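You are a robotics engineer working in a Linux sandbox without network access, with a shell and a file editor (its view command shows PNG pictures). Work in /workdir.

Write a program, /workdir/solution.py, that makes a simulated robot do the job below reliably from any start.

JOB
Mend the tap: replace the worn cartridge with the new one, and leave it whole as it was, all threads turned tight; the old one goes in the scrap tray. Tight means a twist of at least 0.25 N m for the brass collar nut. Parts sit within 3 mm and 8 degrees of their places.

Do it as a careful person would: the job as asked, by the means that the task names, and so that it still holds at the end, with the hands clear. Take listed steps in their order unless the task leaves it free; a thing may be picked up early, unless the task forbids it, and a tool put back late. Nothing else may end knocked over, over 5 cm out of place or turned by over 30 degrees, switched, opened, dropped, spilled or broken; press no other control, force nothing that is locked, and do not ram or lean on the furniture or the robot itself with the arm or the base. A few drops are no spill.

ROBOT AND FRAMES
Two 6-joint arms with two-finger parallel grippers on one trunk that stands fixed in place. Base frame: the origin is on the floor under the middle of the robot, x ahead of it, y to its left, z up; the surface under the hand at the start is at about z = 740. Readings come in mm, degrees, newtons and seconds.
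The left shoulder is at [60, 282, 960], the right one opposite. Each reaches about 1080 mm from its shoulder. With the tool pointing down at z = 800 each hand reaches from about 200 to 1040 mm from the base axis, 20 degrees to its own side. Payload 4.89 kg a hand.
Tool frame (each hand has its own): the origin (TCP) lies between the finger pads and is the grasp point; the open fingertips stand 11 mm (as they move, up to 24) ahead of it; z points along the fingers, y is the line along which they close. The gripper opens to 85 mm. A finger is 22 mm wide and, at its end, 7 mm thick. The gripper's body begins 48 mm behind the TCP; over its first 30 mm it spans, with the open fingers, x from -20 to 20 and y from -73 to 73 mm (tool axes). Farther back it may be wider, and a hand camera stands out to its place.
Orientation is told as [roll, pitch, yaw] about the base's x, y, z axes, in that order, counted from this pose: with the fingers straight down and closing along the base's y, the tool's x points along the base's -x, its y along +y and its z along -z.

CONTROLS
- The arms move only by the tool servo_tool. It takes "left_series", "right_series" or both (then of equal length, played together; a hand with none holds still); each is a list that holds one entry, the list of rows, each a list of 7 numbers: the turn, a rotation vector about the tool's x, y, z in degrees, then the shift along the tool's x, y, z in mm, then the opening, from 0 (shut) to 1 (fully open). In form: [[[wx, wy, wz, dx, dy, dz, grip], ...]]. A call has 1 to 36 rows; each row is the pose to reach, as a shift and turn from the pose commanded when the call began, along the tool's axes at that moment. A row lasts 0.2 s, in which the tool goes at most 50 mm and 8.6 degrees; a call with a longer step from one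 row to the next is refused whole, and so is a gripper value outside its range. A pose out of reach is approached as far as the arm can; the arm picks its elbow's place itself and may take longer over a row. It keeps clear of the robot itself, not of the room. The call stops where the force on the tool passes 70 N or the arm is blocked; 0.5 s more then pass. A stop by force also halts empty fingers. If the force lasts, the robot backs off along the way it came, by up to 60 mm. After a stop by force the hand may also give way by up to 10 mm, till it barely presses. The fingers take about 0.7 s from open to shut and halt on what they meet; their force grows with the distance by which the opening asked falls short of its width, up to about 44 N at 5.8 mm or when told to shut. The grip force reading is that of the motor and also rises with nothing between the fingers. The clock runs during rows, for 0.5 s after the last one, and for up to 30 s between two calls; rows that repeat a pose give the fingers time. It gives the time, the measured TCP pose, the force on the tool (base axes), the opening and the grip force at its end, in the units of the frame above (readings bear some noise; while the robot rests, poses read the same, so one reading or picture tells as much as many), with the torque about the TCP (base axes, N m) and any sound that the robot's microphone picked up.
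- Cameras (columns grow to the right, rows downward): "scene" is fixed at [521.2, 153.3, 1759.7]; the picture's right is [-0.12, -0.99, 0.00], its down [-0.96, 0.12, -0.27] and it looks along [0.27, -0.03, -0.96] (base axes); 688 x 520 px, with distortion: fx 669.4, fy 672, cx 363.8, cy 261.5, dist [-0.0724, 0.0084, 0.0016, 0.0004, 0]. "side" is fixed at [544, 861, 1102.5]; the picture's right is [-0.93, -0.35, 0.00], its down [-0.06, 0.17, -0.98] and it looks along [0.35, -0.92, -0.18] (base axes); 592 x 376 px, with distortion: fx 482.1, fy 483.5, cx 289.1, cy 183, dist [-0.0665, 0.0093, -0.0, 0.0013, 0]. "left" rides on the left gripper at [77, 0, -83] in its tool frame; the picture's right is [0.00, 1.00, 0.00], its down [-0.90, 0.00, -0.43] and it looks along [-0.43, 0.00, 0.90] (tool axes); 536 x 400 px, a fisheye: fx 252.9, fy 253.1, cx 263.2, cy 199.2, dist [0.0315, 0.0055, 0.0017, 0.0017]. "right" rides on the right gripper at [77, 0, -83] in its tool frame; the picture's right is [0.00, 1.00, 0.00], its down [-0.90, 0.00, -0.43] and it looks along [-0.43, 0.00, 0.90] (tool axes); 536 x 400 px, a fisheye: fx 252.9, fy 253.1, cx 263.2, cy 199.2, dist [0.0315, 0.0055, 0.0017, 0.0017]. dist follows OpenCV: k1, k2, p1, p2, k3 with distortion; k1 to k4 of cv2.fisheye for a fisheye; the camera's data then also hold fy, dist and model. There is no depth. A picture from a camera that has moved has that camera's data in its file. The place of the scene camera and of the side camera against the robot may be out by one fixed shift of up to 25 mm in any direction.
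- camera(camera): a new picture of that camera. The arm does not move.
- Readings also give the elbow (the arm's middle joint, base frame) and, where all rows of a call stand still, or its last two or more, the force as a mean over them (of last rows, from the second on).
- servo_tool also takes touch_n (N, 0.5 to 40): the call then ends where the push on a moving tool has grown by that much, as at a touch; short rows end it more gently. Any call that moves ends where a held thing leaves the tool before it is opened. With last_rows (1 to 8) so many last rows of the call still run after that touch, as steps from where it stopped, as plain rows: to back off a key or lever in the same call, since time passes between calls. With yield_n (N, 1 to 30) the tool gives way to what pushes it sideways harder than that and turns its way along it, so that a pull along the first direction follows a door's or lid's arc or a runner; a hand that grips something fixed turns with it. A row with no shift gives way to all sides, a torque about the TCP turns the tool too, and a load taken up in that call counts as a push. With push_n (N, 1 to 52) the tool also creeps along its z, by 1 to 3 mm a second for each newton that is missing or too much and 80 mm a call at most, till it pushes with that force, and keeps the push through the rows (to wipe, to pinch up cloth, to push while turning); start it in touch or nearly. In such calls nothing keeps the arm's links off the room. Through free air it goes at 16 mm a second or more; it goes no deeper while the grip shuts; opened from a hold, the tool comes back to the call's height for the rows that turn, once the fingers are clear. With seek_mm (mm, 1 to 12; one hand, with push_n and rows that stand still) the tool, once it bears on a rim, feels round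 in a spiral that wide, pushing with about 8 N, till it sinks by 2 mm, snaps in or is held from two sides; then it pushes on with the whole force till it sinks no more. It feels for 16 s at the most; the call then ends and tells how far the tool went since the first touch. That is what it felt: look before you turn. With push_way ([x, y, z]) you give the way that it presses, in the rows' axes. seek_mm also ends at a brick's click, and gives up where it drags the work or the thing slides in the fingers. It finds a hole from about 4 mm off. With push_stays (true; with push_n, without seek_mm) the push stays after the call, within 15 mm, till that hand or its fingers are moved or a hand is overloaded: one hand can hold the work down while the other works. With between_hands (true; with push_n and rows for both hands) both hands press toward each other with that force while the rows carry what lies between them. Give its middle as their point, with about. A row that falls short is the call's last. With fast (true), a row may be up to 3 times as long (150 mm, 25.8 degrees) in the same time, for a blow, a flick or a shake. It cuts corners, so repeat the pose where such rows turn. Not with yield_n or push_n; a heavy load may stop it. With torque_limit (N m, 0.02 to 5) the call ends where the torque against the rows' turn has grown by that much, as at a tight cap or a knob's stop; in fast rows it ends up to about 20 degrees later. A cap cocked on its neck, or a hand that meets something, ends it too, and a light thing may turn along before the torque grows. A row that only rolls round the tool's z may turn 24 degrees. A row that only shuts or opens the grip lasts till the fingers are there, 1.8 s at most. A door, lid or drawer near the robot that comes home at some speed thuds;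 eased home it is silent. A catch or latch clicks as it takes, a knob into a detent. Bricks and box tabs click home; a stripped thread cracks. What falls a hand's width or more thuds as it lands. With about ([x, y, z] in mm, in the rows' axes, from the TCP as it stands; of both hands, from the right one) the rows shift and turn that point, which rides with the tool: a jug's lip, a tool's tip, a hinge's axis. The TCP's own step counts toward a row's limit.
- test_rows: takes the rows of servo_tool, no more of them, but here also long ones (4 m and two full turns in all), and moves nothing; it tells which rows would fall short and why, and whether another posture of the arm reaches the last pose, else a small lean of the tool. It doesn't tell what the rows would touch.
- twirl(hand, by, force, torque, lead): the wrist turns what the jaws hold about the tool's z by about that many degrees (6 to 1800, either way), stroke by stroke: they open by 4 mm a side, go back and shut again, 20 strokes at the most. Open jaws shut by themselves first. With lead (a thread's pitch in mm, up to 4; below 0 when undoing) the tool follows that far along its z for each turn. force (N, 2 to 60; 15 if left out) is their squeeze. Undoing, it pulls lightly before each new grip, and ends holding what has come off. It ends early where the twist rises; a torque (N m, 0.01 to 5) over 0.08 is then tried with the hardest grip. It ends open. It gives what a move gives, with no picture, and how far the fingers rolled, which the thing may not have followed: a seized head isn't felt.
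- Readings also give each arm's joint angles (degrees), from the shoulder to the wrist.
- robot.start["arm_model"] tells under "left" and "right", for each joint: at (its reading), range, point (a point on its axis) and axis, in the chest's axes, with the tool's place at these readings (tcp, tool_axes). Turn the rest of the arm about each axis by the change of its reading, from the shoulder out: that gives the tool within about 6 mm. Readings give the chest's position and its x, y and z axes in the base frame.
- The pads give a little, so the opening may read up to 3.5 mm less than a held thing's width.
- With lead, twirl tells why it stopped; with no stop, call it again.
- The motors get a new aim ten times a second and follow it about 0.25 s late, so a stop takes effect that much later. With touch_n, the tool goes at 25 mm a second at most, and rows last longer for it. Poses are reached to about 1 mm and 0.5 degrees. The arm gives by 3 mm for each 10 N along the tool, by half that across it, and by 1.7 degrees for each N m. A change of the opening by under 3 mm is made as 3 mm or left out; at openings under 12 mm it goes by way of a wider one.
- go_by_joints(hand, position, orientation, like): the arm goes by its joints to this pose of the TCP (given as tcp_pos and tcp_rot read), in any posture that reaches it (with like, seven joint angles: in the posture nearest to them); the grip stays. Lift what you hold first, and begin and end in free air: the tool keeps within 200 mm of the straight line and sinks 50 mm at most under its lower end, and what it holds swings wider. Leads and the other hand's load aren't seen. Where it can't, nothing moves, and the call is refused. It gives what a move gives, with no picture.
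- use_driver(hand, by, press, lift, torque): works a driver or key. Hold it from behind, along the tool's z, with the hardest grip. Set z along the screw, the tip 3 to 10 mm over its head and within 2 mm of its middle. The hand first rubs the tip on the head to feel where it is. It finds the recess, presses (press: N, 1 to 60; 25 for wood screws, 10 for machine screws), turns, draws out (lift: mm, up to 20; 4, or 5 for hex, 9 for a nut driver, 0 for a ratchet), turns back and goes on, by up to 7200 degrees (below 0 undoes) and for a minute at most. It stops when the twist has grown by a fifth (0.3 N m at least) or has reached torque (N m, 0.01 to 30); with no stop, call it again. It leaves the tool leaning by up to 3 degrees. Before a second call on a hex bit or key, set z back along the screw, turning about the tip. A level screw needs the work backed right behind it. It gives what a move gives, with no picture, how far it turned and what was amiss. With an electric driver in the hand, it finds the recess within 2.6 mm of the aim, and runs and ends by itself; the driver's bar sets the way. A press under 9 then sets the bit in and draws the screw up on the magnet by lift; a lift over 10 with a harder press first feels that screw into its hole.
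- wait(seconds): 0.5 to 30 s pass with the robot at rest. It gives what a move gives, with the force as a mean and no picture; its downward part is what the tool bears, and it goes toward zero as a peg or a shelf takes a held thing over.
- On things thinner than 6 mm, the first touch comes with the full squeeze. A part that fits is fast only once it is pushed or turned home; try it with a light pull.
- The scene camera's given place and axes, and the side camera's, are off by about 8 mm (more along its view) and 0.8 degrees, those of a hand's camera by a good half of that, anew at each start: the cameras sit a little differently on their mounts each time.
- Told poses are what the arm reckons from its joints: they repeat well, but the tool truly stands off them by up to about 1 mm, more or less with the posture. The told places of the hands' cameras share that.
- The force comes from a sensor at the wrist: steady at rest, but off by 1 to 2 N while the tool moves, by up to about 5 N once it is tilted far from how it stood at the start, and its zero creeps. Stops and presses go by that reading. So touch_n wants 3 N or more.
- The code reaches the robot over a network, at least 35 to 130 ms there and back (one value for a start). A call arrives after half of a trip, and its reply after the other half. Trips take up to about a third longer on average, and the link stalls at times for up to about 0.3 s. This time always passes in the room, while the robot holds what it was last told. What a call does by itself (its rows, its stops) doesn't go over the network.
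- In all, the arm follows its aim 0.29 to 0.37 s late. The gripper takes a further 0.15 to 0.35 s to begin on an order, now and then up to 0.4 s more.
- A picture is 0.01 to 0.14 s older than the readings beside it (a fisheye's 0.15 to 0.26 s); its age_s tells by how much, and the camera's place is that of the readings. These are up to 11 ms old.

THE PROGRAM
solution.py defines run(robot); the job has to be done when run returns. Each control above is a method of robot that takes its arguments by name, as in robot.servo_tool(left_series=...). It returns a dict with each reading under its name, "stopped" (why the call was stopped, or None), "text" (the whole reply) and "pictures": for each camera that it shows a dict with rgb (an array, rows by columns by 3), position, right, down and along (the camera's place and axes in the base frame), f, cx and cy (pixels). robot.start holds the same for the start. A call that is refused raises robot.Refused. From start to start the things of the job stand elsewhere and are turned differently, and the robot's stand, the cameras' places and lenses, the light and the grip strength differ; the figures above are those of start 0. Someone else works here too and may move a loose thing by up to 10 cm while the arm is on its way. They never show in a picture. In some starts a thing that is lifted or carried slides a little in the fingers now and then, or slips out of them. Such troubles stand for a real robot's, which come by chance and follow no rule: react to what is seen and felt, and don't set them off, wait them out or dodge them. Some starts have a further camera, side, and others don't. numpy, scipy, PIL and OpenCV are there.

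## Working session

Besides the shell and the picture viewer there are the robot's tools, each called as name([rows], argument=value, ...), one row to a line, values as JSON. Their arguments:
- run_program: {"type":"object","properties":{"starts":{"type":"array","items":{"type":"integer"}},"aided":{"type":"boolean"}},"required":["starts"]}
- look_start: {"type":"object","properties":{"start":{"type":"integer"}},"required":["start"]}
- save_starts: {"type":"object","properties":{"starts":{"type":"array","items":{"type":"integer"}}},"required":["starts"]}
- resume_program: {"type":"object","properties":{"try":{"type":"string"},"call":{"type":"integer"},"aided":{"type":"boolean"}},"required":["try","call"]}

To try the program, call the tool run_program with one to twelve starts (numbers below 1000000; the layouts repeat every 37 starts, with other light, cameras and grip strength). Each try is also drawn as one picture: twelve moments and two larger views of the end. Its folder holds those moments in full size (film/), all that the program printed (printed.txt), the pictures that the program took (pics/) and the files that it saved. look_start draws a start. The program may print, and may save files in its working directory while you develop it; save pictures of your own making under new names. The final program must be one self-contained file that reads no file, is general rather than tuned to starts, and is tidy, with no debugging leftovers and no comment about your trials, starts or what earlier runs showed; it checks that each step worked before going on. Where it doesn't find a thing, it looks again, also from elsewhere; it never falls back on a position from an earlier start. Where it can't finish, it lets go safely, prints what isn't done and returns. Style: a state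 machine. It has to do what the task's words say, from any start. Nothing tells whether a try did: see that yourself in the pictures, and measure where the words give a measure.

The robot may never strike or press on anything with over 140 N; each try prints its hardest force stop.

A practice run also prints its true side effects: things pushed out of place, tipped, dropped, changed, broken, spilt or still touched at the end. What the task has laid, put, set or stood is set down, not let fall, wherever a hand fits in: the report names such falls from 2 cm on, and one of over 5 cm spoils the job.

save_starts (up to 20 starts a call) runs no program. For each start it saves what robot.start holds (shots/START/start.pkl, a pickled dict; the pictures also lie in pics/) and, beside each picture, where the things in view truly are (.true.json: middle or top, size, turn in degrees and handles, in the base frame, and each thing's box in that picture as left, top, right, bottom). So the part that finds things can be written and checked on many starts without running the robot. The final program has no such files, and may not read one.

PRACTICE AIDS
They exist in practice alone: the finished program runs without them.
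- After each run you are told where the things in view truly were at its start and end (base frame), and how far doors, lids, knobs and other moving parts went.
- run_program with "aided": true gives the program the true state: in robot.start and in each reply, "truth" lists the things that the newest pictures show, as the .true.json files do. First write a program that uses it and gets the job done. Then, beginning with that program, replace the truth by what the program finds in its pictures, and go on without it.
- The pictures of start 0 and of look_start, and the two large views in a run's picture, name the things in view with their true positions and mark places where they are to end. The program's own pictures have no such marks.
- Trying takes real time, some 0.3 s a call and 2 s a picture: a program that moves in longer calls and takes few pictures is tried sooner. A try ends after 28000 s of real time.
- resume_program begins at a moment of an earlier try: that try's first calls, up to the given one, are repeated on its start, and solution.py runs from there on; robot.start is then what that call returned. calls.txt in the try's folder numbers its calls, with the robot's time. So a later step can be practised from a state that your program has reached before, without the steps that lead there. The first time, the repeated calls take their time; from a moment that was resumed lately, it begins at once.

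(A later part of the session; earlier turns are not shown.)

run_program(starts=[440,441,442,443,444,445,446,447,448,449,450,451])

```text
start 440: the program ran to its end; ended at 696 s after 311 calls; force stops 0; side effects: none; picture: runs/048_start440/film.png
truly, at the start (base frame, mm): new cartridge middle [625.0, 165.0, 775.0], turned 163.0 degrees; chrome dome cover middle [815.0, 357.0, 844.0], turned -79.0 degrees; chrome tap lever middle [784.0, 351.0, 875.0], turned -79.0 degrees; scrap tray inside top [857.0, 165.0, 744.0], turned -173.0 degrees
truly, at the end (base frame, mm): new cartridge middle [814.0, 357.0, 841.0], turned -79.0 degrees; chrome dome cover middle [815.0, 357.0, 844.0], turned -79.0 degrees; chrome tap lever middle [784.0, 352.0, 875.0], turned -80.0 degrees; worn cartridge middle [856.0, 168.0, 760.0], turned 73.0 degrees; scrap tray inside top [857.0, 165.0, 744.0], turned -173.0 degrees
The worn cartridge slipped out of the fingers.
The tap is mended.

start 441: the program ran to its end; ended at 655 s after 287 calls; force stops 0; side effects: none; picture: runs/048_start441/film.png
truly, at the start (base frame, mm): new cartridge middle [766.0, -232.0, 775.0], turned 123.0 degrees; chrome dome cover middle [748.0, -73.0, 844.0], turned -102.0 degrees; chrome tap lever middle [717.0, -67.0, 875.0], turned -102.0 degrees; scrap tray inside top [642.0, -359.0, 744.0], turned -73.0 degrees; scrap tray middle [642.0, -359.0, 751.0], turned -73.0 degrees
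truly, at the end (base frame, mm): new cartridge middle [747.0, -73.0, 841.0], turned -104.0 degrees; chrome dome cover middle [748.0, -73.0, 844.0], turned -102.0 degrees; chrome tap lever middle [717.0, -66.0, 875.0], turned -103.0 degrees; worn cartridge middle [639.0, -358.0, 779.0], turned -84.0 degrees; scrap tray inside top [642.0, -359.0, 744.0], turned -73.0 degrees; scrap tray middle [642.0, -359.0, 751.0], turned -73.0 degrees
The tap is mended.

start 442: the program ran to its end; ended at 663 s after 291 calls; force stops 0; side effects: none; picture: runs/048_start442/film.png
truly, at the start (base frame, mm): new cartridge middle [655.0, 130.0, 775.0], turned -1.0 degrees; chrome dome cover middle [718.0, 291.0, 844.0], turned -82.0 degrees; chrome tap lever middle [687.0, 287.0, 875.0], turned -82.0 degrees; scrap tray inside top [697.0, -18.0, 744.0], turned -42.0 degrees; scrap tray middle [697.0, -18.0, 751.0], turned -42.0 degrees
truly, at the end (base frame, mm): new cartridge middle [718.0, 291.0, 841.0], turned -82.0 degrees; chrome dome cover middle [718.0, 291.0, 844.0], turned -82.0 degrees; chrome tap lever middle [687.0, 287.0, 875.0], turned -82.0 degrees; worn cartridge middle [696.0, -14.0, 779.0], turned -124.0 degrees; scrap tray inside top [697.0, -18.0, 744.0], turned -42.0 degrees
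The tap is mended.

start 443: the program ran to its end; ended at 776 s after 332 calls; force stops 0; side effects: none; picture: runs/048_start443/film.png
truly, at the start (base frame, mm): new cartridge middle [632.0, -31.0, 775.0], turned 52.0 degrees; chrome dome cover middle [860.0, 71.0, 844.0], turned -98.0 degrees; chrome tap lever middle [829.0, 75.0, 875.0], turned -98.0 degrees; scrap tray inside top [871.0, -284.0, 744.0], turned -97.0 degrees
truly, at the end (base frame, mm): new cartridge middle [859.0, 71.0, 841.0], turned -96.0 degrees; chrome dome cover middle [860.0, 71.0, 844.0], turned -98.0 degrees; chrome tap lever middle [829.0, 75.0, 875.0], turned -98.0 degrees; worn cartridge middle [867.0, -286.0, 779.0], turned -76.0 degrees; scrap tray inside top [871.0, -284.0, 744.0], turned -97.0 degrees
The tap is mended.

start 444: the program ran to its end; ended at 687 s after 283 calls; force stops 0; side effects: none; picture: runs/048_start444/film.png
truly, at the start (base frame, mm): new cartridge middle [776.0, 62.0, 775.0], turned 113.0 degrees; chrome dome cover middle [840.0, 199.0, 844.0], turned -83.0 degrees; chrome tap lever middle [808.0, 195.0, 875.0], turned -83.0 degrees; scrap tray inside top [860.0, -129.0, 744.0], turned -95.0 degrees
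truly, at the end (base frame, mm): new cartridge middle [839.0, 199.0, 841.0], turned -85.0 degrees; chrome dome cover middle [840.0, 199.0, 844.0], turned -84.0 degrees; chrome tap lever middle [808.0, 196.0, 875.0], turned -85.0 degrees; worn cartridge middle [845.0, -119.0, 779.0], turned -124.0 degrees; scrap tray inside top [860.0, -129.0, 744.0], turned -95.0 degrees
The tap is mended.

start 445: the program ran to its end; ended at 670 s after 291 calls; force stops 0; side effects: none; picture: runs/048_start445/film.png
truly, at the start (base frame, mm): new cartridge middle [736.0, -120.0, 775.0], turned -109.0 degrees; chrome dome cover middle [777.0, 51.0, 844.0], turned -98.0 degrees; chrome tap lever middle [746.0, 55.0, 875.0], turned -98.0 degrees; scrap tray inside top [607.0, -44.0, 744.0], turned -55.0 degrees; scrap tray middle [607.0, -44.0, 751.0], turned -55.0 degrees
truly, at the end (base frame, mm): new cartridge middle [776.0, 50.0, 841.0], turned -99.0 degrees; chrome dome cover middle [777.0, 51.0, 844.0], turned -98.0 degrees; chrome tap lever middle [746.0, 55.0, 875.0], turned -98.0 degrees; worn cartridge middle [605.0, -42.0, 779.0], turned -130.0 degrees; scrap tray inside top [607.0, -44.0, 744.0], turned -55.0 degrees
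The tap is mended.

start 446: the program ran to its end; ended at 677 s after 288 calls; force stops 0; side effects: none; picture: runs/048_start446/film.png
truly, at the start (base frame, mm): new cartridge middle [588.0, -63.0, 775.0], turned 8.0 degrees; chrome dome cover middle [756.0, 66.0, 844.0], turned -101.0 degrees; chrome tap lever middle [725.0, 72.0, 875.0], turned -101.0 degrees; scrap tray inside top [718.0, -126.0, 744.0], turned 17.0 degrees; scrap tray middle [718.0, -126.0, 751.0], turned 17.0 degrees
truly, at the end (base frame, mm): new cartridge middle [755.0, 66.0, 841.0], turned -101.0 degrees; chrome dome cover middle [756.0, 66.0, 844.0], turned -101.0 degrees; chrome tap lever middle [725.0, 73.0, 875.0], turned -101.0 degrees; worn cartridge middle [716.0, -122.0, 779.0], turned -129.0 degrees; scrap tray inside top [718.0, -126.0, 744.0], turned 17.0 degrees
The tap is mended.

start 447: the program ran to its end; ended at 684 s after 294 calls; force stops 0; side effects: none; picture: runs/048_start447/film.png
truly, at the start (base frame, mm): new cartridge middle [531.0, 27.0, 775.0], turned -154.0 degrees; chrome dome cover middle [731.0, 117.0, 844.0], turned -91.0 degrees; chrome tap lever middle [699.0, 117.0, 875.0], turned -91.0 degrees; scrap tray inside top [755.0, -215.0, 744.0], turned -98.0 degrees; scrap tray middle [755.0, -215.0, 751.0], turned -98.0 degrees
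truly, at the end (base frame, mm): new cartridge middle [730.0, 117.0, 841.0], turned -91.0 degrees; chrome dome cover middle [731.0, 117.0, 844.0], turned -91.0 degrees; chrome tap lever middle [699.0, 117.0, 875.0], turned -90.0 degrees; worn cartridge middle [742.0, -202.0, 779.0], turned -132.0 degrees; scrap tray inside top [755.0, -215.0, 744.0], turned -98.0 degrees
The tap is mended.

start 448: the program ran to its end; ended at 831 s after 399 calls; force stops 0; side effects: none; picture: runs/048_start448/film.png
truly, at the start (base frame, mm): new cartridge middle [751.0, 117.0, 775.0], turned 65.0 degrees; chrome dome cover middle [792.0, 288.0, 844.0], turned -83.0 degrees; chrome tap lever middle [761.0, 284.0, 875.0], turned -83.0 degrees; scrap tray inside top [889.0, -52.0, 744.0], turned -106.0 degrees
truly, at the end (base frame, mm): new cartridge middle [791.0, 288.0, 841.0], turned -82.0 degrees; chrome dome cover middle [792.0, 288.0, 844.0], turned -83.0 degrees; chrome tap lever middle [761.0, 284.0, 875.0], turned -82.0 degrees; worn cartridge middle [874.0, -42.0, 779.0], turned -119.0 degrees; scrap tray inside top [889.0, -52.0, 744.0], turned -106.0 degrees
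The tap is mended.

start 449: the program ran to its end; ended at 794 s after 355 calls; force stops 0; side effects: none; picture: runs/048_start449/film.png
truly, at the start (base frame, mm): new cartridge middle [904.0, 245.0, 775.0], turned -138.0 degrees; chrome dome cover middle [800.0, 219.0, 844.0], turned -77.0 degrees; chrome tap lever middle [769.0, 212.0, 875.0], turned -77.0 degrees; scrap tray inside top [788.0, -40.0, 744.0], turned 132.0 degrees
truly, at the end (base frame, mm): new cartridge middle [799.0, 219.0, 841.0], turned -79.0 degrees; chrome dome cover middle [800.0, 219.0, 844.0], turned 156.0 degrees; chrome tap lever middle [770.0, 213.0, 875.0], turned -78.0 degrees; worn cartridge middle [787.0, -37.0, 779.0], turned -122.0 degrees; scrap tray inside top [788.0, -40.0, 744.0], turned 132.0 degrees
The dome cover slipped out of the fingers.
The tap is mended.

start 450: the program ran to its end; ended at 643 s after 282 calls; force stops 0; side effects: none; picture: runs/048_start450/film.png
truly, at the start (base frame, mm): new cartridge middle [615.0, 88.0, 775.0], turned 50.0 degrees; chrome dome cover middle [745.0, 48.0, 844.0], turned -94.0 degrees; chrome tap lever middle [713.0, 50.0, 875.0], turned -94.0 degrees; scrap tray inside top [786.0, -129.0, 744.0], turned -89.0 degrees; scrap tray middle [786.0, -129.0, 751.0], turned -89.0 degrees
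truly, at the end (base frame, mm): new cartridge middle [744.0, 48.0, 841.0], turned -94.0 degrees; chrome dome cover middle [745.0, 48.0, 844.0], turned -94.0 degrees; chrome tap lever middle [713.0, 51.0, 875.0], turned -95.0 degrees; worn cartridge middle [782.0, -129.0, 779.0], turned -127.0 degrees; scrap tray inside top [786.0, -129.0, 744.0], turned -89.0 degrees
The tap is mended.

start 451: the program ran to its end; ended at 804 s after 359 calls; force stops 0; side effects: none; picture: runs/048_start451/film.png
truly, at the start (base frame, mm): new cartridge middle [865.0, -119.0, 775.0], turned -168.0 degrees; chrome dome cover middle [830.0, 110.0, 844.0], turned -97.0 degrees; chrome tap lever middle [799.0, 114.0, 875.0], turned -97.0 degrees; scrap tray inside top [713.0, -222.0, 744.0], turned -106.0 degrees; scrap tray middle [713.0, -222.0, 751.0], turned -106.0 degrees
truly, at the end (base frame, mm): new cartridge middle [829.0, 110.0, 841.0], turned -98.0 degrees; chrome dome cover middle [830.0, 110.0, 844.0], turned -97.0 degrees; chrome tap lever middle [800.0, 113.0, 875.0], turned -97.0 degrees; worn cartridge middle [701.0, -208.0, 779.0], turned -134.0 degrees; scrap tray inside top [713.0, -222.0, 744.0], turned -106.0 degrees
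The new cartridge slipped out of the fingers.
The tap is mended.
```

View /workdir/runs/048_start449/film.png

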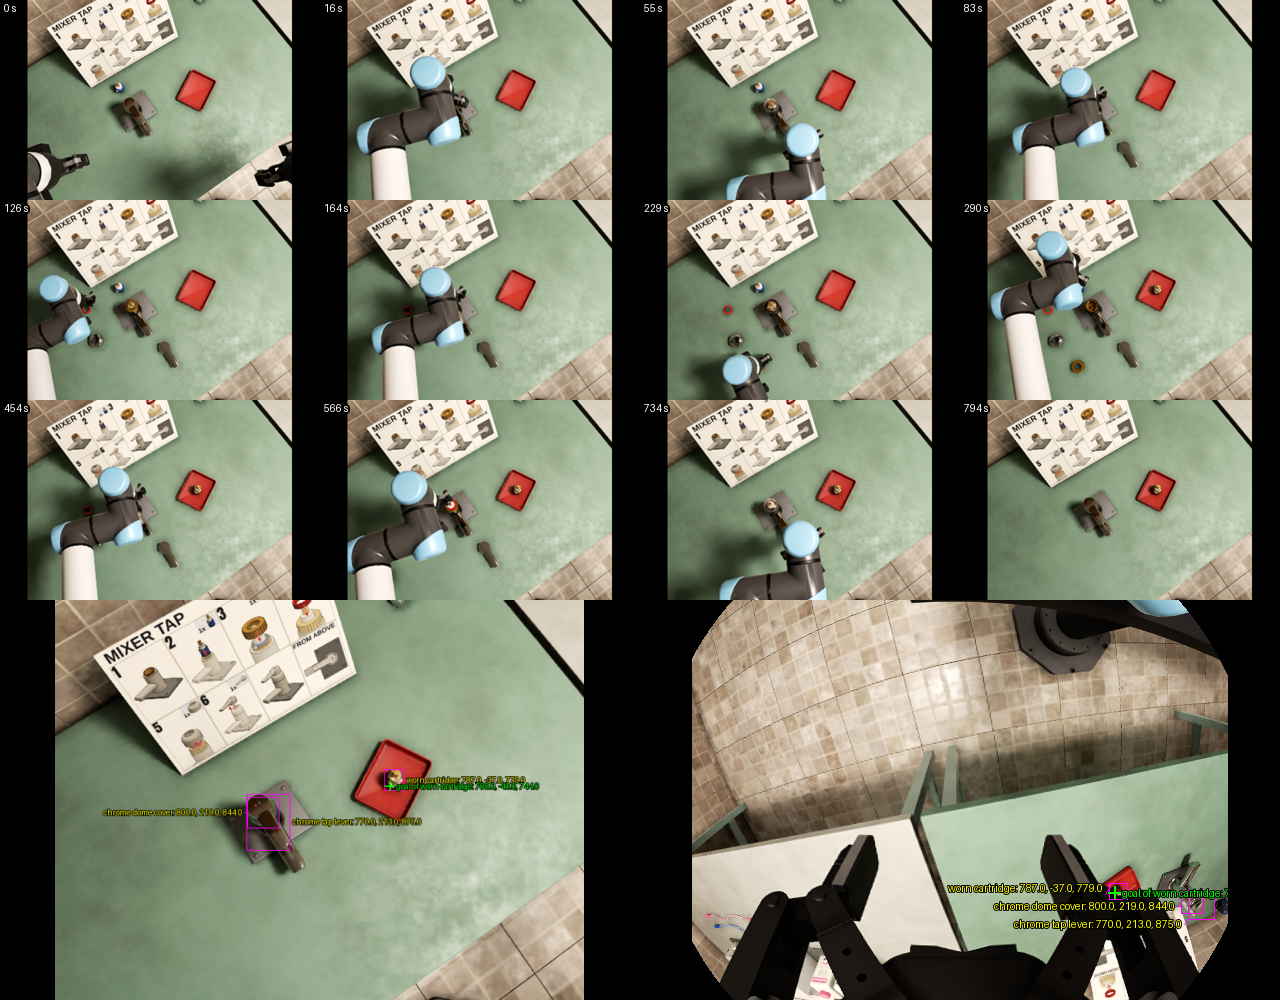

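View /workdir/runs/048_start440/film.png

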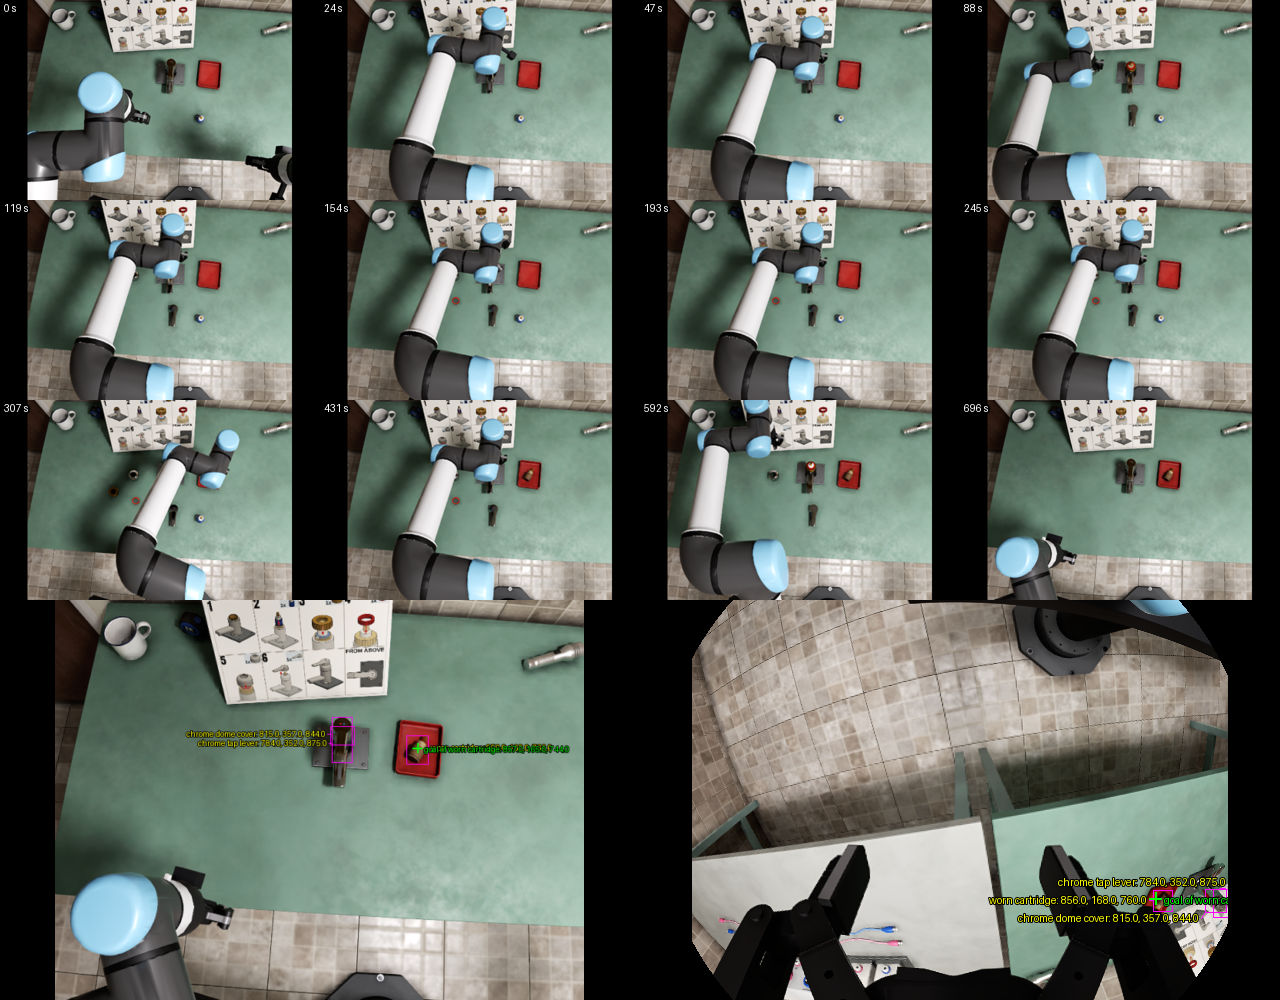

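```bash
cd /workdir && sed -n 1,480p solution.py
```

```text
"""Mend a mixer tap: strip it, swap its cartridge and build it up again.

Lengths are in mm, angles in degrees, forces in N.  The frame of a thing stands on
its foot with z up; its spout, handle or lug points along -x.  A hand of the same
yaw thus closes across that feature and has its camera on that side.
"""
import itertools
import math
from dataclasses import dataclass
from enum import Enum, auto

import cv2
import numpy as np
from scipy.optimize import least_squares
from scipy.spatial.transform import Rotation

BENCH_Z = 740.0
TRAVEL_Z = BENCH_Z + 186    # a hand at this height clears the tap with all that it holds
CAMERA_ARM = 77.0           # how far a hand's camera stands out from the hand's axis
FINGERTIP = 23.6            # how far the nearly shut fingertips stand ahead of the hand's pose
PINCH = 15.6                # how far the point of the pads that grips stands ahead of it
FULL_OPENING = 85.0
UP = np.array([0.0, 0.0, 1.0])


def rotation(axes, angles):
    return Rotation.from_euler(axes, angles, degrees=True).as_matrix()


def wrap(angle, period=360.0):
    return (angle + period / 2) % period - period / 2


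def heading(yaw):
    return np.array([math.cos(math.radians(yaw)), math.sin(math.radians(yaw))])


def bearing(vector):
    return math.degrees(math.atan2(vector[1], vector[0]))


def at(xy, z):
    return np.array([xy[0], xy[1], z], float)


def turned(xy, yaw):
    return np.asarray(xy) @ rotation("z", yaw)[:2, :2].T


def length(vectors):
    return np.linalg.norm(vectors, axis=-1)


def lack(given, wanted):
    return np.maximum(wanted - given, 0)


def ramp(values, low, high):
    return np.clip((values - low) / (high - low), 0.0, 1.0)


# ---------------------------------------------------------------------------- seeing

def colour_classes(image):
    """How much each pixel is of each colour (0 to 1), judged against the green bench."""
    red, green, blue = cv2.split(image)
    on_bench = (green > 1.02 * np.maximum(red, blue)) & (green > 30)
    bench = np.median(image[on_bench] if on_bench.any() else image.reshape(-1, 3), axis=0)
    red, green, blue = cv2.split((image / np.maximum(bench, 1) + 0.05).astype(np.float32))
    redness, blueness = np.log(red / green), np.log(blue / green)
    classes = {
        "red": ramp(redness, 0.6, 1.1) * ramp(redness + blueness, 0.3, 0.7),
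        "pink": ramp(redness, 0.3, 0.55) * ramp(redness + blueness, 0.3, 0.5),
        "blue": ramp(blueness, 0.2, 0.45) * ramp(blueness - redness, 0.1, 0.4),
        "brass": ramp(-blueness, 0.15, 0.45) * ramp(redness, 0.15, 0.3) * ramp(-redness, -1.3, -1.0),
    }
    not_green = np.maximum(ramp(redness, 0.08, 0.2), ramp(image[..., 0], 235, 250))
    classes["warm"] = not_green * (1 - classes["red"])
    classes["white"] = classes["warm"] * ramp(green, 0.6, 1.1)
    classes["grey"] = classes["warm"] * (1 - classes["brass"])
    classes["tan"] = classes["warm"] * (1 - 0.65 * classes["brass"])
    classes["brown"] = classes["warm"] * ramp(redness - blueness, 0.25, 0.5)
    classes["bench"] = (1 - not_green) * (1 - classes["blue"]) * ramp(green, 0.08, 0.2)
    tint = np.log((red + 0.4) / (blue + 0.4))
    tint -= cv2.GaussianBlur(tint, (0, 0), 6)
    classes["red dot"] = ramp(tint, 0.04, 0.18) * ramp(redness, 0.3, 0.5)
    classes["blue dot"] = ramp(-tint, 0.04, 0.18) * ramp(blueness - redness, -0.1, 0.1)
    classes["plain"] = 1 - ramp(abs(tint), 0.08, 0.2)
    classes.update({f"not {colour}": 1 - classes[colour] for colour in ("red", "pink", "blue", "warm")})
    return classes


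class View:
    """A picture and its camera; trim corrects the camera's told place (mm) and axes (degrees)."""

    def __init__(self, picture, trim=np.zeros(6)):
        self.picture = picture
        self.image = cv2.GaussianBlur(np.asarray(picture["rgb"], np.float32), (0, 0), 0.7)
        self.classes = colour_classes(self.image)
        self.set_trim(trim)

    def set_trim(self, trim):
        told = np.column_stack([self.picture[axis] for axis in ("right", "down", "along")])
        self.position = np.asarray(self.picture["position"]) + told @ trim[:3]
        self.axes = told @ Rotation.from_rotvec(trim[3:], degrees=True).as_matrix()

    def project(self, points):
        """The pixels (column, row) of points of the base frame."""
        lens = self.picture
        local = (points - self.position) @ self.axes
        depth = np.maximum(local[..., 2], 1e-3)
        x, y = local[..., 0] / depth, local[..., 1] / depth
        radius = np.hypot(x, y) + 1e-9
        k = list(lens.get("dist", ())) + [0.0] * 5
        if lens.get("model") == "fisheye":
            angle = np.arctan(radius)
            scale = angle * np.polyval([k[3], k[2], k[1], k[0], 1], angle ** 2) / radius
            x, y = x * scale, y * scale
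        else:
            r2 = np.minimum(radius ** 2, 2.0)
            scale = np.polyval([k[4], k[1], k[0], 1], r2)
            x, y = (x * scale + 2 * k[2] * x * y + k[3] * (r2 + 2 * x * x),
                    y * scale + 2 * k[3] * x * y + k[2] * (r2 + 2 * y * y))
        return np.stack([lens["cx"] + lens["f"] * x, lens["cy"] + lens.get("fy", lens["f"]) * y], -1)

    def colour_at(self, colour, points):
        return sample(self.classes[colour], self.project(points))


def sample(image, pixels):
    """The image's values at a two-dimensional array of pixels; 0 outside of it."""
    return cv2.remap(image, pixels.astype(np.float32), None, cv2.INTER_LINEAR)


def grid(centre, reach, step, z=0.0):
    """Points of a level square about centre."""
    ticks = step * np.arange(-round(reach / step), round(reach / step) + 1)
    x, y = np.meshgrid(centre[0] + ticks, centre[1] + ticks)
    return np.dstack([x, y, np.full(x.shape, z)])


def disc(inner, outer, x0=0.0, y0=0.0):
    return lambda x, y: (np.hypot(x - x0, y - y0) >= inner) & (np.hypot(x - x0, y - y0) <= outer)


def strip(start, end, half_width, y0=0.0, slope=0.0):
    return lambda x, y: (x >= start) & (x <= end) & (abs(y - y0 - slope * x) <= half_width)


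def border(half_x, half_y, width):
    return lambda x, y: abs(np.maximum(abs(x) - half_x, abs(y) - half_y) - width / 2) <= width / 2


@dataclass
class Look:
    """What a thing looks like: level patches (height, shape, colour) within a radius."""
    radius: float
    period: float           # the turn after which it looks the same; 0 if it is round
    patches: list
    gain: float = 1.0       # makes up for patches that never agree fully


@dataclass
class Sighting:
    xy: np.ndarray
    yaw: float = 0.0
    score: float = 0.0


TAP_LOOK = Look(125, 360, [
    (6, strip(-52, 52, 67), "warm"), (62, strip(-117, -65, 10), "warm"), (145, strip(-80, 15, 9), "warm"),
    (0, strip(60, 72, 75), "bench"), (0, strip(-72, -60, 75), "bench"),
    (0, strip(-60, 60, 6, 81), "bench"), (0, strip(-60, 60, 6, -81), "bench")])
LEAFLET_LOOK = Look(245, 360, [
    (0, strip(3, 25, 200), "warm"), (0, strip(-20, -3, 200), "bench"),
    (0, strip(0, 20, 10, 228), "not warm"), (0, strip(0, 20, 10, -228), "not warm")])
TRAY_LOOK = Look(115, 180, [
    (22, strip(-68, 68, 53), "pink"), (22, border(62, 47, 6), "red"), (22, border(73, 58, 8), "not red")])
LEVER_LOOK = Look(22, 360, [
    (23, disc(0, 2, 4, 4), "red dot"), (23, disc(0, 2, 4, -4), "blue dot"), (23, disc(4, 6, 4, 4), "plain"),
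    (23, disc(4, 6, 4, -4), "plain"), (23, disc(11, 19), "plain")])
LEVER_FLIPPED_LOOK = Look(66, 360, [
    (24, disc(0, 22, -38), "outline"), (24, disc(0, 6, -38), "outline"), (24, disc(8, 20, -38), "grey"),
    (7, strip(-18, 47, 11.5), "outline"), (7, strip(-10, 44, 8), "grey")])
LEVER_SIDE_LOOKS = {side: Look(63, 360, [
    (34, strip(-55, -22, 11.5, 5 * side), "outline"), (40, strip(-51, -25, 9, 5 * side), "grey"),
    (34, strip(-56, -52, 10, 5 * side), "outline"), (30, strip(-24, -20, 5, 11 * side), "outline"),
    (30, strip(-17, 40, 3.3, slope=-side / 13), "outline"), (30, strip(-15, 38, 2, slope=-side / 13), "grey")],
    gain=2.4) for side in (-1, 1)}
DOME_LOOK = Look(33, 0, [(28, disc(15, 24), "grey"), (19, disc(0, 27), "outline"), (31, disc(0, 14), "outline")])
DOME_FLIPPED_LOOK = Look(33, 0, [
    (32, disc(20, 24), "not warm"), (32, disc(0, 26.5), "outline"), (1, disc(0, 14), "outline"),
    (2, disc(15, 19), "grey")], gain=1.5)
DOME_EDGE_LOOK = Look(42, 180, [
    (27, strip(-16, 16, 25), "outline"), (48, strip(-12, 12, 14), "grey"),
    (9, strip(22, 28, 20), "not warm"), (9, strip(-28, -22, 20), "not warm"),
    (9, strip(-12, 12, 3, 36), "not warm"), (9, strip(-12, 12, 3, -36), "not warm")])
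RING_LOOK = Look(24, 0, [(7, disc(13, 17), "red"), (7, disc(0, 17.3), "outline"), (7, disc(0, 13), "outline")])
RING_EDGE_LOOK = Look(28, 180, [
    (28, strip(-3, 3, 15), "red"), (17, strip(8, 14, 17), "not pink"), (17, strip(-14, -8, 17), "not pink"),
    (9, disc(0, 3, 0, 23), "not pink"), (9, disc(0, 3, 0, -23), "not pink"), (22, strip(-4, 4, 17), "outline")])
NUT_LOOK = Look(30, 0, [
    (17, disc(14, 24), "brass"), (17, disc(0, 24.2), "outline"), (17, disc(0, 13.3), "outline"),
    (17, disc(0, 20.5), "no outline")])
NUT_FLIPPED_LOOK = Look(30, 0, [
    (12, disc(14, 24), "brass"), (17, disc(0, 24.2), "outline"), (2, disc(0, 13.3), "outline"),
    (17, disc(0, 20.5), "outline")])
NUT_EDGE_LOOK = Look(32, 180, [(40, strip(-7, 7, 20), "brass"), (30, strip(-8.5, 8.5, 24), "outline")])
NEW_LOOK = Look(34, 0, [
    (32, disc(13, 18), "blue"), (51, disc(0, 12), "white"), (68, disc(0, 4), "warm"), (25, disc(26, 32), "not blue")])
NEW_LYING_LOOK = Look(56, 360, [
    (28, strip(-13, 13, 14), "blue"), (26, strip(20, 31, 10), "grey"), (22, strip(35, 50, 3), "warm")])
WORN_LOOK = Look(24, 0, [
    (40, disc(0, 16), "brown"), (51, disc(6, 11), "tan"), (68, disc(0, 4), "brass"), (34, disc(0, 17.5), "outline")])
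WORN_LYING_LOOK = Look(56, 360, [
    (28, strip(-13, 13, 14), "brown"), (20, strip(-18, 18, 17.5), "outline"), (20, strip(18, 33, 12.5), "outline"),
    (22, strip(20, 50, 3), "warm")])


def edge_field(image):
    """The edges of an image as two maps: strength times cosine and sine of twice their direction."""
    down, right = np.gradient(np.atleast_3d(image), axis=(0, 1))
    return np.array([(right ** 2 - down ** 2).sum(axis=2), (2 * right * down).sum(axis=2)], np.float32)


def evidence(view, kind, points):
    """Maps of what a patch of that kind looks for, over a level grid of points."""
    if "outline" not in kind:
        return [view.colour_at(kind, points)]
    field = edge_field(np.log(sample(view.image, view.project(points)) + 25))
    return field / (np.hypot(*field) + 0.004)


def agreement(maps, mask, kind):
    """How well a patch agrees with the maps at each place; about 1 where it fits."""
    kernels = edge_field(cv2.GaussianBlur(mask, (0, 0), 0.7)) if "outline" in kind else mask[None]
    kernels = kernels / np.linalg.norm(kernels, axis=0).sum()
    share = np.clip(sum(cv2.filter2D(layer, -1, kernel) for layer, kernel in zip(maps, kernels)), 0, 1)
    return {"outline": share / 0.7, "no outline": 1 - share}.get(kind, share)


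def match(view, look, centre, reach, step, foot_z, yaws=None, shun=()):
    """The best place of a look within reach of centre, away from the obstacles to shun."""
    places = grid(centre, reach + look.radius, step)
    maps = [evidence(view, kind, places + UP * (foot_z + height)) for height, _, kind in look.patches]
    allowed = np.abs(places[..., :2] - centre).max(axis=-1) <= reach
    for obstacle in shun:
        allowed &= obstacle.beside(places[..., :2]) > 8
    if yaws is None:
        yaws = np.arange(0, look.period or 1, 7.5)
    best = Sighting(np.array(centre, float))
    for yaw in yaws:
        local = grid((0, 0), look.radius, step) @ rotation("z", yaw)
        score = look.gain * allowed.astype(np.float32)
        for layers, (_, shape, kind) in zip(maps, look.patches):
            score *= agreement(layers, shape(local[..., 0], local[..., 1]).astype(np.float32), kind)
        peak = np.unravel_index(score.argmax(), score.shape)
        if np.cbrt(score[peak]) > best.score:
            best = Sighting(places[peak][:2], wrap(yaw), float(np.cbrt(score[peak])))
    return best


def spot(view, look, centre, reach, foot_z, shun=()):
    """Match a look roughly over the whole area, then finely at the best place."""
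    rough = match(view, look, centre, reach, max(1.0, look.radius / 35), foot_z, shun=shun)
    return match(view, look, rough.xy, 4, 1.0, foot_z, rough.yaw + np.arange(-6, 7, 1.5) if look.period else None)


def arc(radius, z, start=0.0, end=360.0, x0=0.0, y0=0.0):
    """An edge: rows of a point and a second point just beside it, about 1 mm apart."""
    count = max(12, round(radius * math.radians(end - start)))
    angles = np.radians(np.linspace(start, end, count, endpoint=False))[:, None] + [0.0, 0.01]
    return np.dstack([x0 + radius * np.cos(angles), y0 + radius * np.sin(angles), np.full(angles.shape, z)])


def line(start, end, spacing=1.0):
    start, end = np.array(start, float), np.array(end, float)
    shares = np.linspace(0, 1, round(length(end - start) / spacing))[:, None] + [0.0, 0.001]
    return start + shares[..., None] * (end - start)


def outline(half_x, half_y, z, spacing):
    x, y = 0.8 * half_x, 0.8 * half_y
    return np.vstack([line((side * half_x, -y, z), (side * half_x, y, z), spacing) for side in (-1, 1)]
                     + [line((-x, side * half_y, z), (x, side * half_y, z), spacing) for side in (-1, 1)])


def edge_normals(view, edges):
    pixels = view.project(edges)
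    tangents = pixels[:, 1] - pixels[:, 0]
    return pixels[:, 0], tangents[:, ::-1] * [1, -1] / length(tangents)[:, None]


def contrast(view, pixels, normals):
    return length(sample(view.image, pixels + 0.6 * normals) - sample(view.image, pixels - 0.6 * normals))


def trace(view, placed, start, spread, reaches=(4.0, 2.5, 1.5)):
    """Fit the edges placed(values) to the picture, from start +- spread.

    Gives the values and the share of the edges that the picture bears out.
    """
    start = values = np.array(start, float)
    for reach in reaches:
        pixels, normals = edge_normals(view, placed(values))
        offsets = np.arange(-reach, reach + 0.01, 0.1)
        strength = contrast(view, pixels[:, None] + offsets[:, None] * normals[:, None], normals[:, None])
        best = (strength * (1 - 0.3 * (offsets / reach) ** 2)).argmax(axis=1)
        found = pixels + offsets[best, None] * normals
        weights = ramp(strength[np.arange(len(best)), best], 3, 15) * (abs(offsets[best]) < reach - 0.15)

        def misses(guess):
            return ((view.project(placed(guess)[:, 0]) - found) * normals).sum(axis=1)

        values = least_squares(lambda guess: np.r_[weights * misses(guess), 0.5 * (guess - start) / spread],
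                               values, loss="cauchy", f_scale=reach / 3).x
    return values, float(np.mean((weights > 0.3) & (abs(misses(values)) < 0.8)))


def trace_upright(view, edges, guess, foot_z, turn=20.0):
    """Sharpen the sighting of a thing that stands upright at a known height."""
    def placed(values):
        return edges @ rotation("z", values[2]).T + at(values[:2], foot_z)

    values, share = trace(view, placed, [*guess.xy, guess.yaw], np.array([3.0, 3.0, turn]))
    return Sighting(values[:2], values[2], share)


def lug_sighting(view, xy):
    """The yaw of the upright new cartridge, from its light lug; the score is 1 if nothing else is like it."""
    yaws = np.arange(360)
    rim = np.array([[at(xy - radius * heading(yaw), BENCH_Z + 36) for radius in (17.5, 18.5, 19.5)] for yaw in yaws])
    lightness = np.log(sample(view.image, view.project(rim))[..., 0].mean(axis=1) + 25)

    def sector(start, end):
        return np.mean([np.roll(lightness, -shift) for shift in range(start, end + 1)], axis=0)

    peaks = (sector(-5, 5) + sector(-9, 9)) / 2 - np.maximum(sector(-26, -14), sector(14, 26))
    yaw = float(peaks.argmax())
    rival = peaks[abs(wrap(yaws - yaw)) > 25].max()
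    return Sighting(xy, wrap(yaw), 1 - max(rival, 0.03) / max(peaks.max(), 0.03))


def shows_chamfer(view, xy):
    """Whether a close view of the stop ring shows the chamfer of its underside, by a glint or a wider bore."""
    def placed(values):
        return np.vstack([arc(13, 0) * values[2] / 13, arc(17, 0) * values[3] / 17]) + at(values[:2], BENCH_Z + 8)

    (x, y, bore, _), _ = trace(view, placed, [*xy, 13.3, 17.5], 3.0)
    far = bearing((x, y) - view.position[:2])

    def lightness(*radii):
        rim = [[at((x, y) + radius * heading(far + turn), BENCH_Z + 8) for turn in range(-60, 61, 4)]
               for radius in radii]
        return sample(view.image, view.project(np.array(rim)))[..., 1:].mean(axis=2).max(axis=0)

    glint = lightness(12.5, 13, 13.5, 14) - lightness(11.25, 15.25)
    return glint.max() > 9 or bore > 13.25


def fit_trim(marks):
    """The camera trim under which the marks, one fixed point as each view placed it, agree.

    Gives the trim, the point and the worst miss in pixels.
    """
    pixels = [view.project(mark) for view, mark in marks.items()]
    middle = np.mean(list(marks.values()), axis=0)

    def misses(values):
        for view in marks:
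            view.set_trim(values[:6])
        seen = [view.project(at(values[6:], middle[2])) for view in marks]
        return np.r_[np.ravel(np.subtract(seen, pixels)) / 0.3, values[:3] / 4.0, values[3:6] / 0.4]

    values = least_squares(misses, np.r_[np.zeros(6), middle[:2]]).x
    worst = 0.3 * abs(misses(values)[:-6]).max()
    return values[:6], values[6:], worst


PLATE_EDGES = outline(55, 70, 6, 2.0)
DOT_EDGES = np.vstack([arc(2, 23, x0=4, y0=side) for side in (-4, 4)])
DOME_EDGES = np.vstack([arc(14, 31.5), arc(27, 19)])
RING_EDGES = np.vstack([arc(13, 8), arc(17.5, 8)])
NUT_EDGES = np.vstack([arc(13.3, 17), arc(24.2, 17)])
CARTRIDGE_EDGES = np.vstack([arc(17.5, 36), arc(12.5, 51)])
KEYED_EDGES = np.vstack([CARTRIDGE_EDGES, outline(4.5, 4.5, 70, 0.5)]
                        + [line((-18, side, 36), (-21, side, 36), 0.5) for side in (-2.5, 2.5)])


# ---------------------------------------------------------------------------- moving

class Dropped(Exception):
    """The hand has lost what it held."""


class Blocked(Exception):
    """A move was stopped on its way."""


class Stuck(Exception):
    """The job cannot go on."""


def pose_at(xy, z, yaw=0.0, lean=0.0, roll=0.0):
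    """A pose with the fingers down; a lean above 0 lowers the camera's side."""
    return np.array([xy[0], xy[1], z, roll, -lean, yaw])


def tool_axes(pose):
    return rotation("xyz", pose[3:]) @ np.diag([-1.0, 1.0, -1.0])


def at_height(pose, z):
    return np.r_[pose[:2], z, pose[3:]]


def drawn_back(pose, distance):
    return np.r_[pose[:3] - distance * tool_axes(pose)[:, 2], pose[3:]]


def pinching(xy, height, yaw, lean, roll=0.0):
    """The pose in which the pads grip a point at that height over the bench."""
    return drawn_back(pose_at(xy, BENCH_Z + height, yaw, lean, roll), PINCH)


def steps(start, goal, step, turn=8.0):
    way = goal - start
    count = max(1, math.ceil(length(way[:3]) / step), math.ceil(length(way[3:]) / turn))
    return list(np.linspace(start, goal, count + 1)[1:])


def hand_points(opening):
    """Points on the fingers, body and camera of a hand, in its tool frame."""
    gap = opening / 2
    levels = [(22, 11, gap, gap + 7), (5, 11, gap, gap + 10), (-15, 14, gap, gap + 18),
              (-35, 18, gap, min(gap + 38, 73)), (-48, 20, 0, 70), (-72, 20, 0, 70), (-85, 38, 0, 45),
              (-130, 40, 0, 40)]
    points = [(x, side * y, z) for z, half, inner, outer in levels
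              for x in (-half, 0, half) for y in np.linspace(inner, outer, 4) for side in (-1, 1)]
    return np.array(points + [(x, y, -68) for x in (55, 77, 99) for y in (-22, 0, 22)])


class Arm:
    """One arm.  Poses are [x, y, z, roll, pitch, yaw]; aim is the one last commanded."""

    SPAN = 814.0            # from the shoulder to the first joint of the wrist, all but stretched
    OFFSET = 134.0          # of the wrist from the plane of the forearm
    WRIST = 100.0           # from that joint to the hand's axis
    HAND = 242.0            # from there to the hand's pose

    def __init__(self, robot, side):
        self.robot, self.side = robot, side
        self.mirror = 1 if side == "left" else -1
        self.pivot = np.add(robot.start["chest position"], robot.start["arm_model"][side]["point"][0])
        self.rest = self.pivot + [320, 60 * self.mirror, 120]
        self.trim = np.zeros(6)
        self.opening = FULL_OPENING
        self.held_width = None
        self.sounds = []
        self.read(robot.start)
        self.aim = self.pose

    def read(self, reply):
        self.joints = reply[f"{self.side}_joint angles"]
        self.width = reply[f"{self.side}_width"]
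        self.stopped = reply.get("stopped") or ""
        if reply.get("heard"):
            self.sounds.append(reply["heard"])
        self.pose = np.r_[reply[f"{self.side}_tcp_pos"], reply[f"{self.side}_tcp_rot"]]
        wound = (self.joints[6] - self.joints[0]) * self.mirror
        self.pose[5] = wound + wrap(self.pose[5] - wound)

    def azimuth(self, xy):
        return bearing(xy - self.pivot[:2])

    def wrist(self, pose):
        """The middles of the wrist's last two joints and of its first."""
        fingers = tool_axes(pose)[:, 2]
        last = pose[:3] - self.HAND * fingers
        offset = self.mirror * self.OFFSET / max(length(last[:2] - self.pivot[:2]), self.OFFSET)
```

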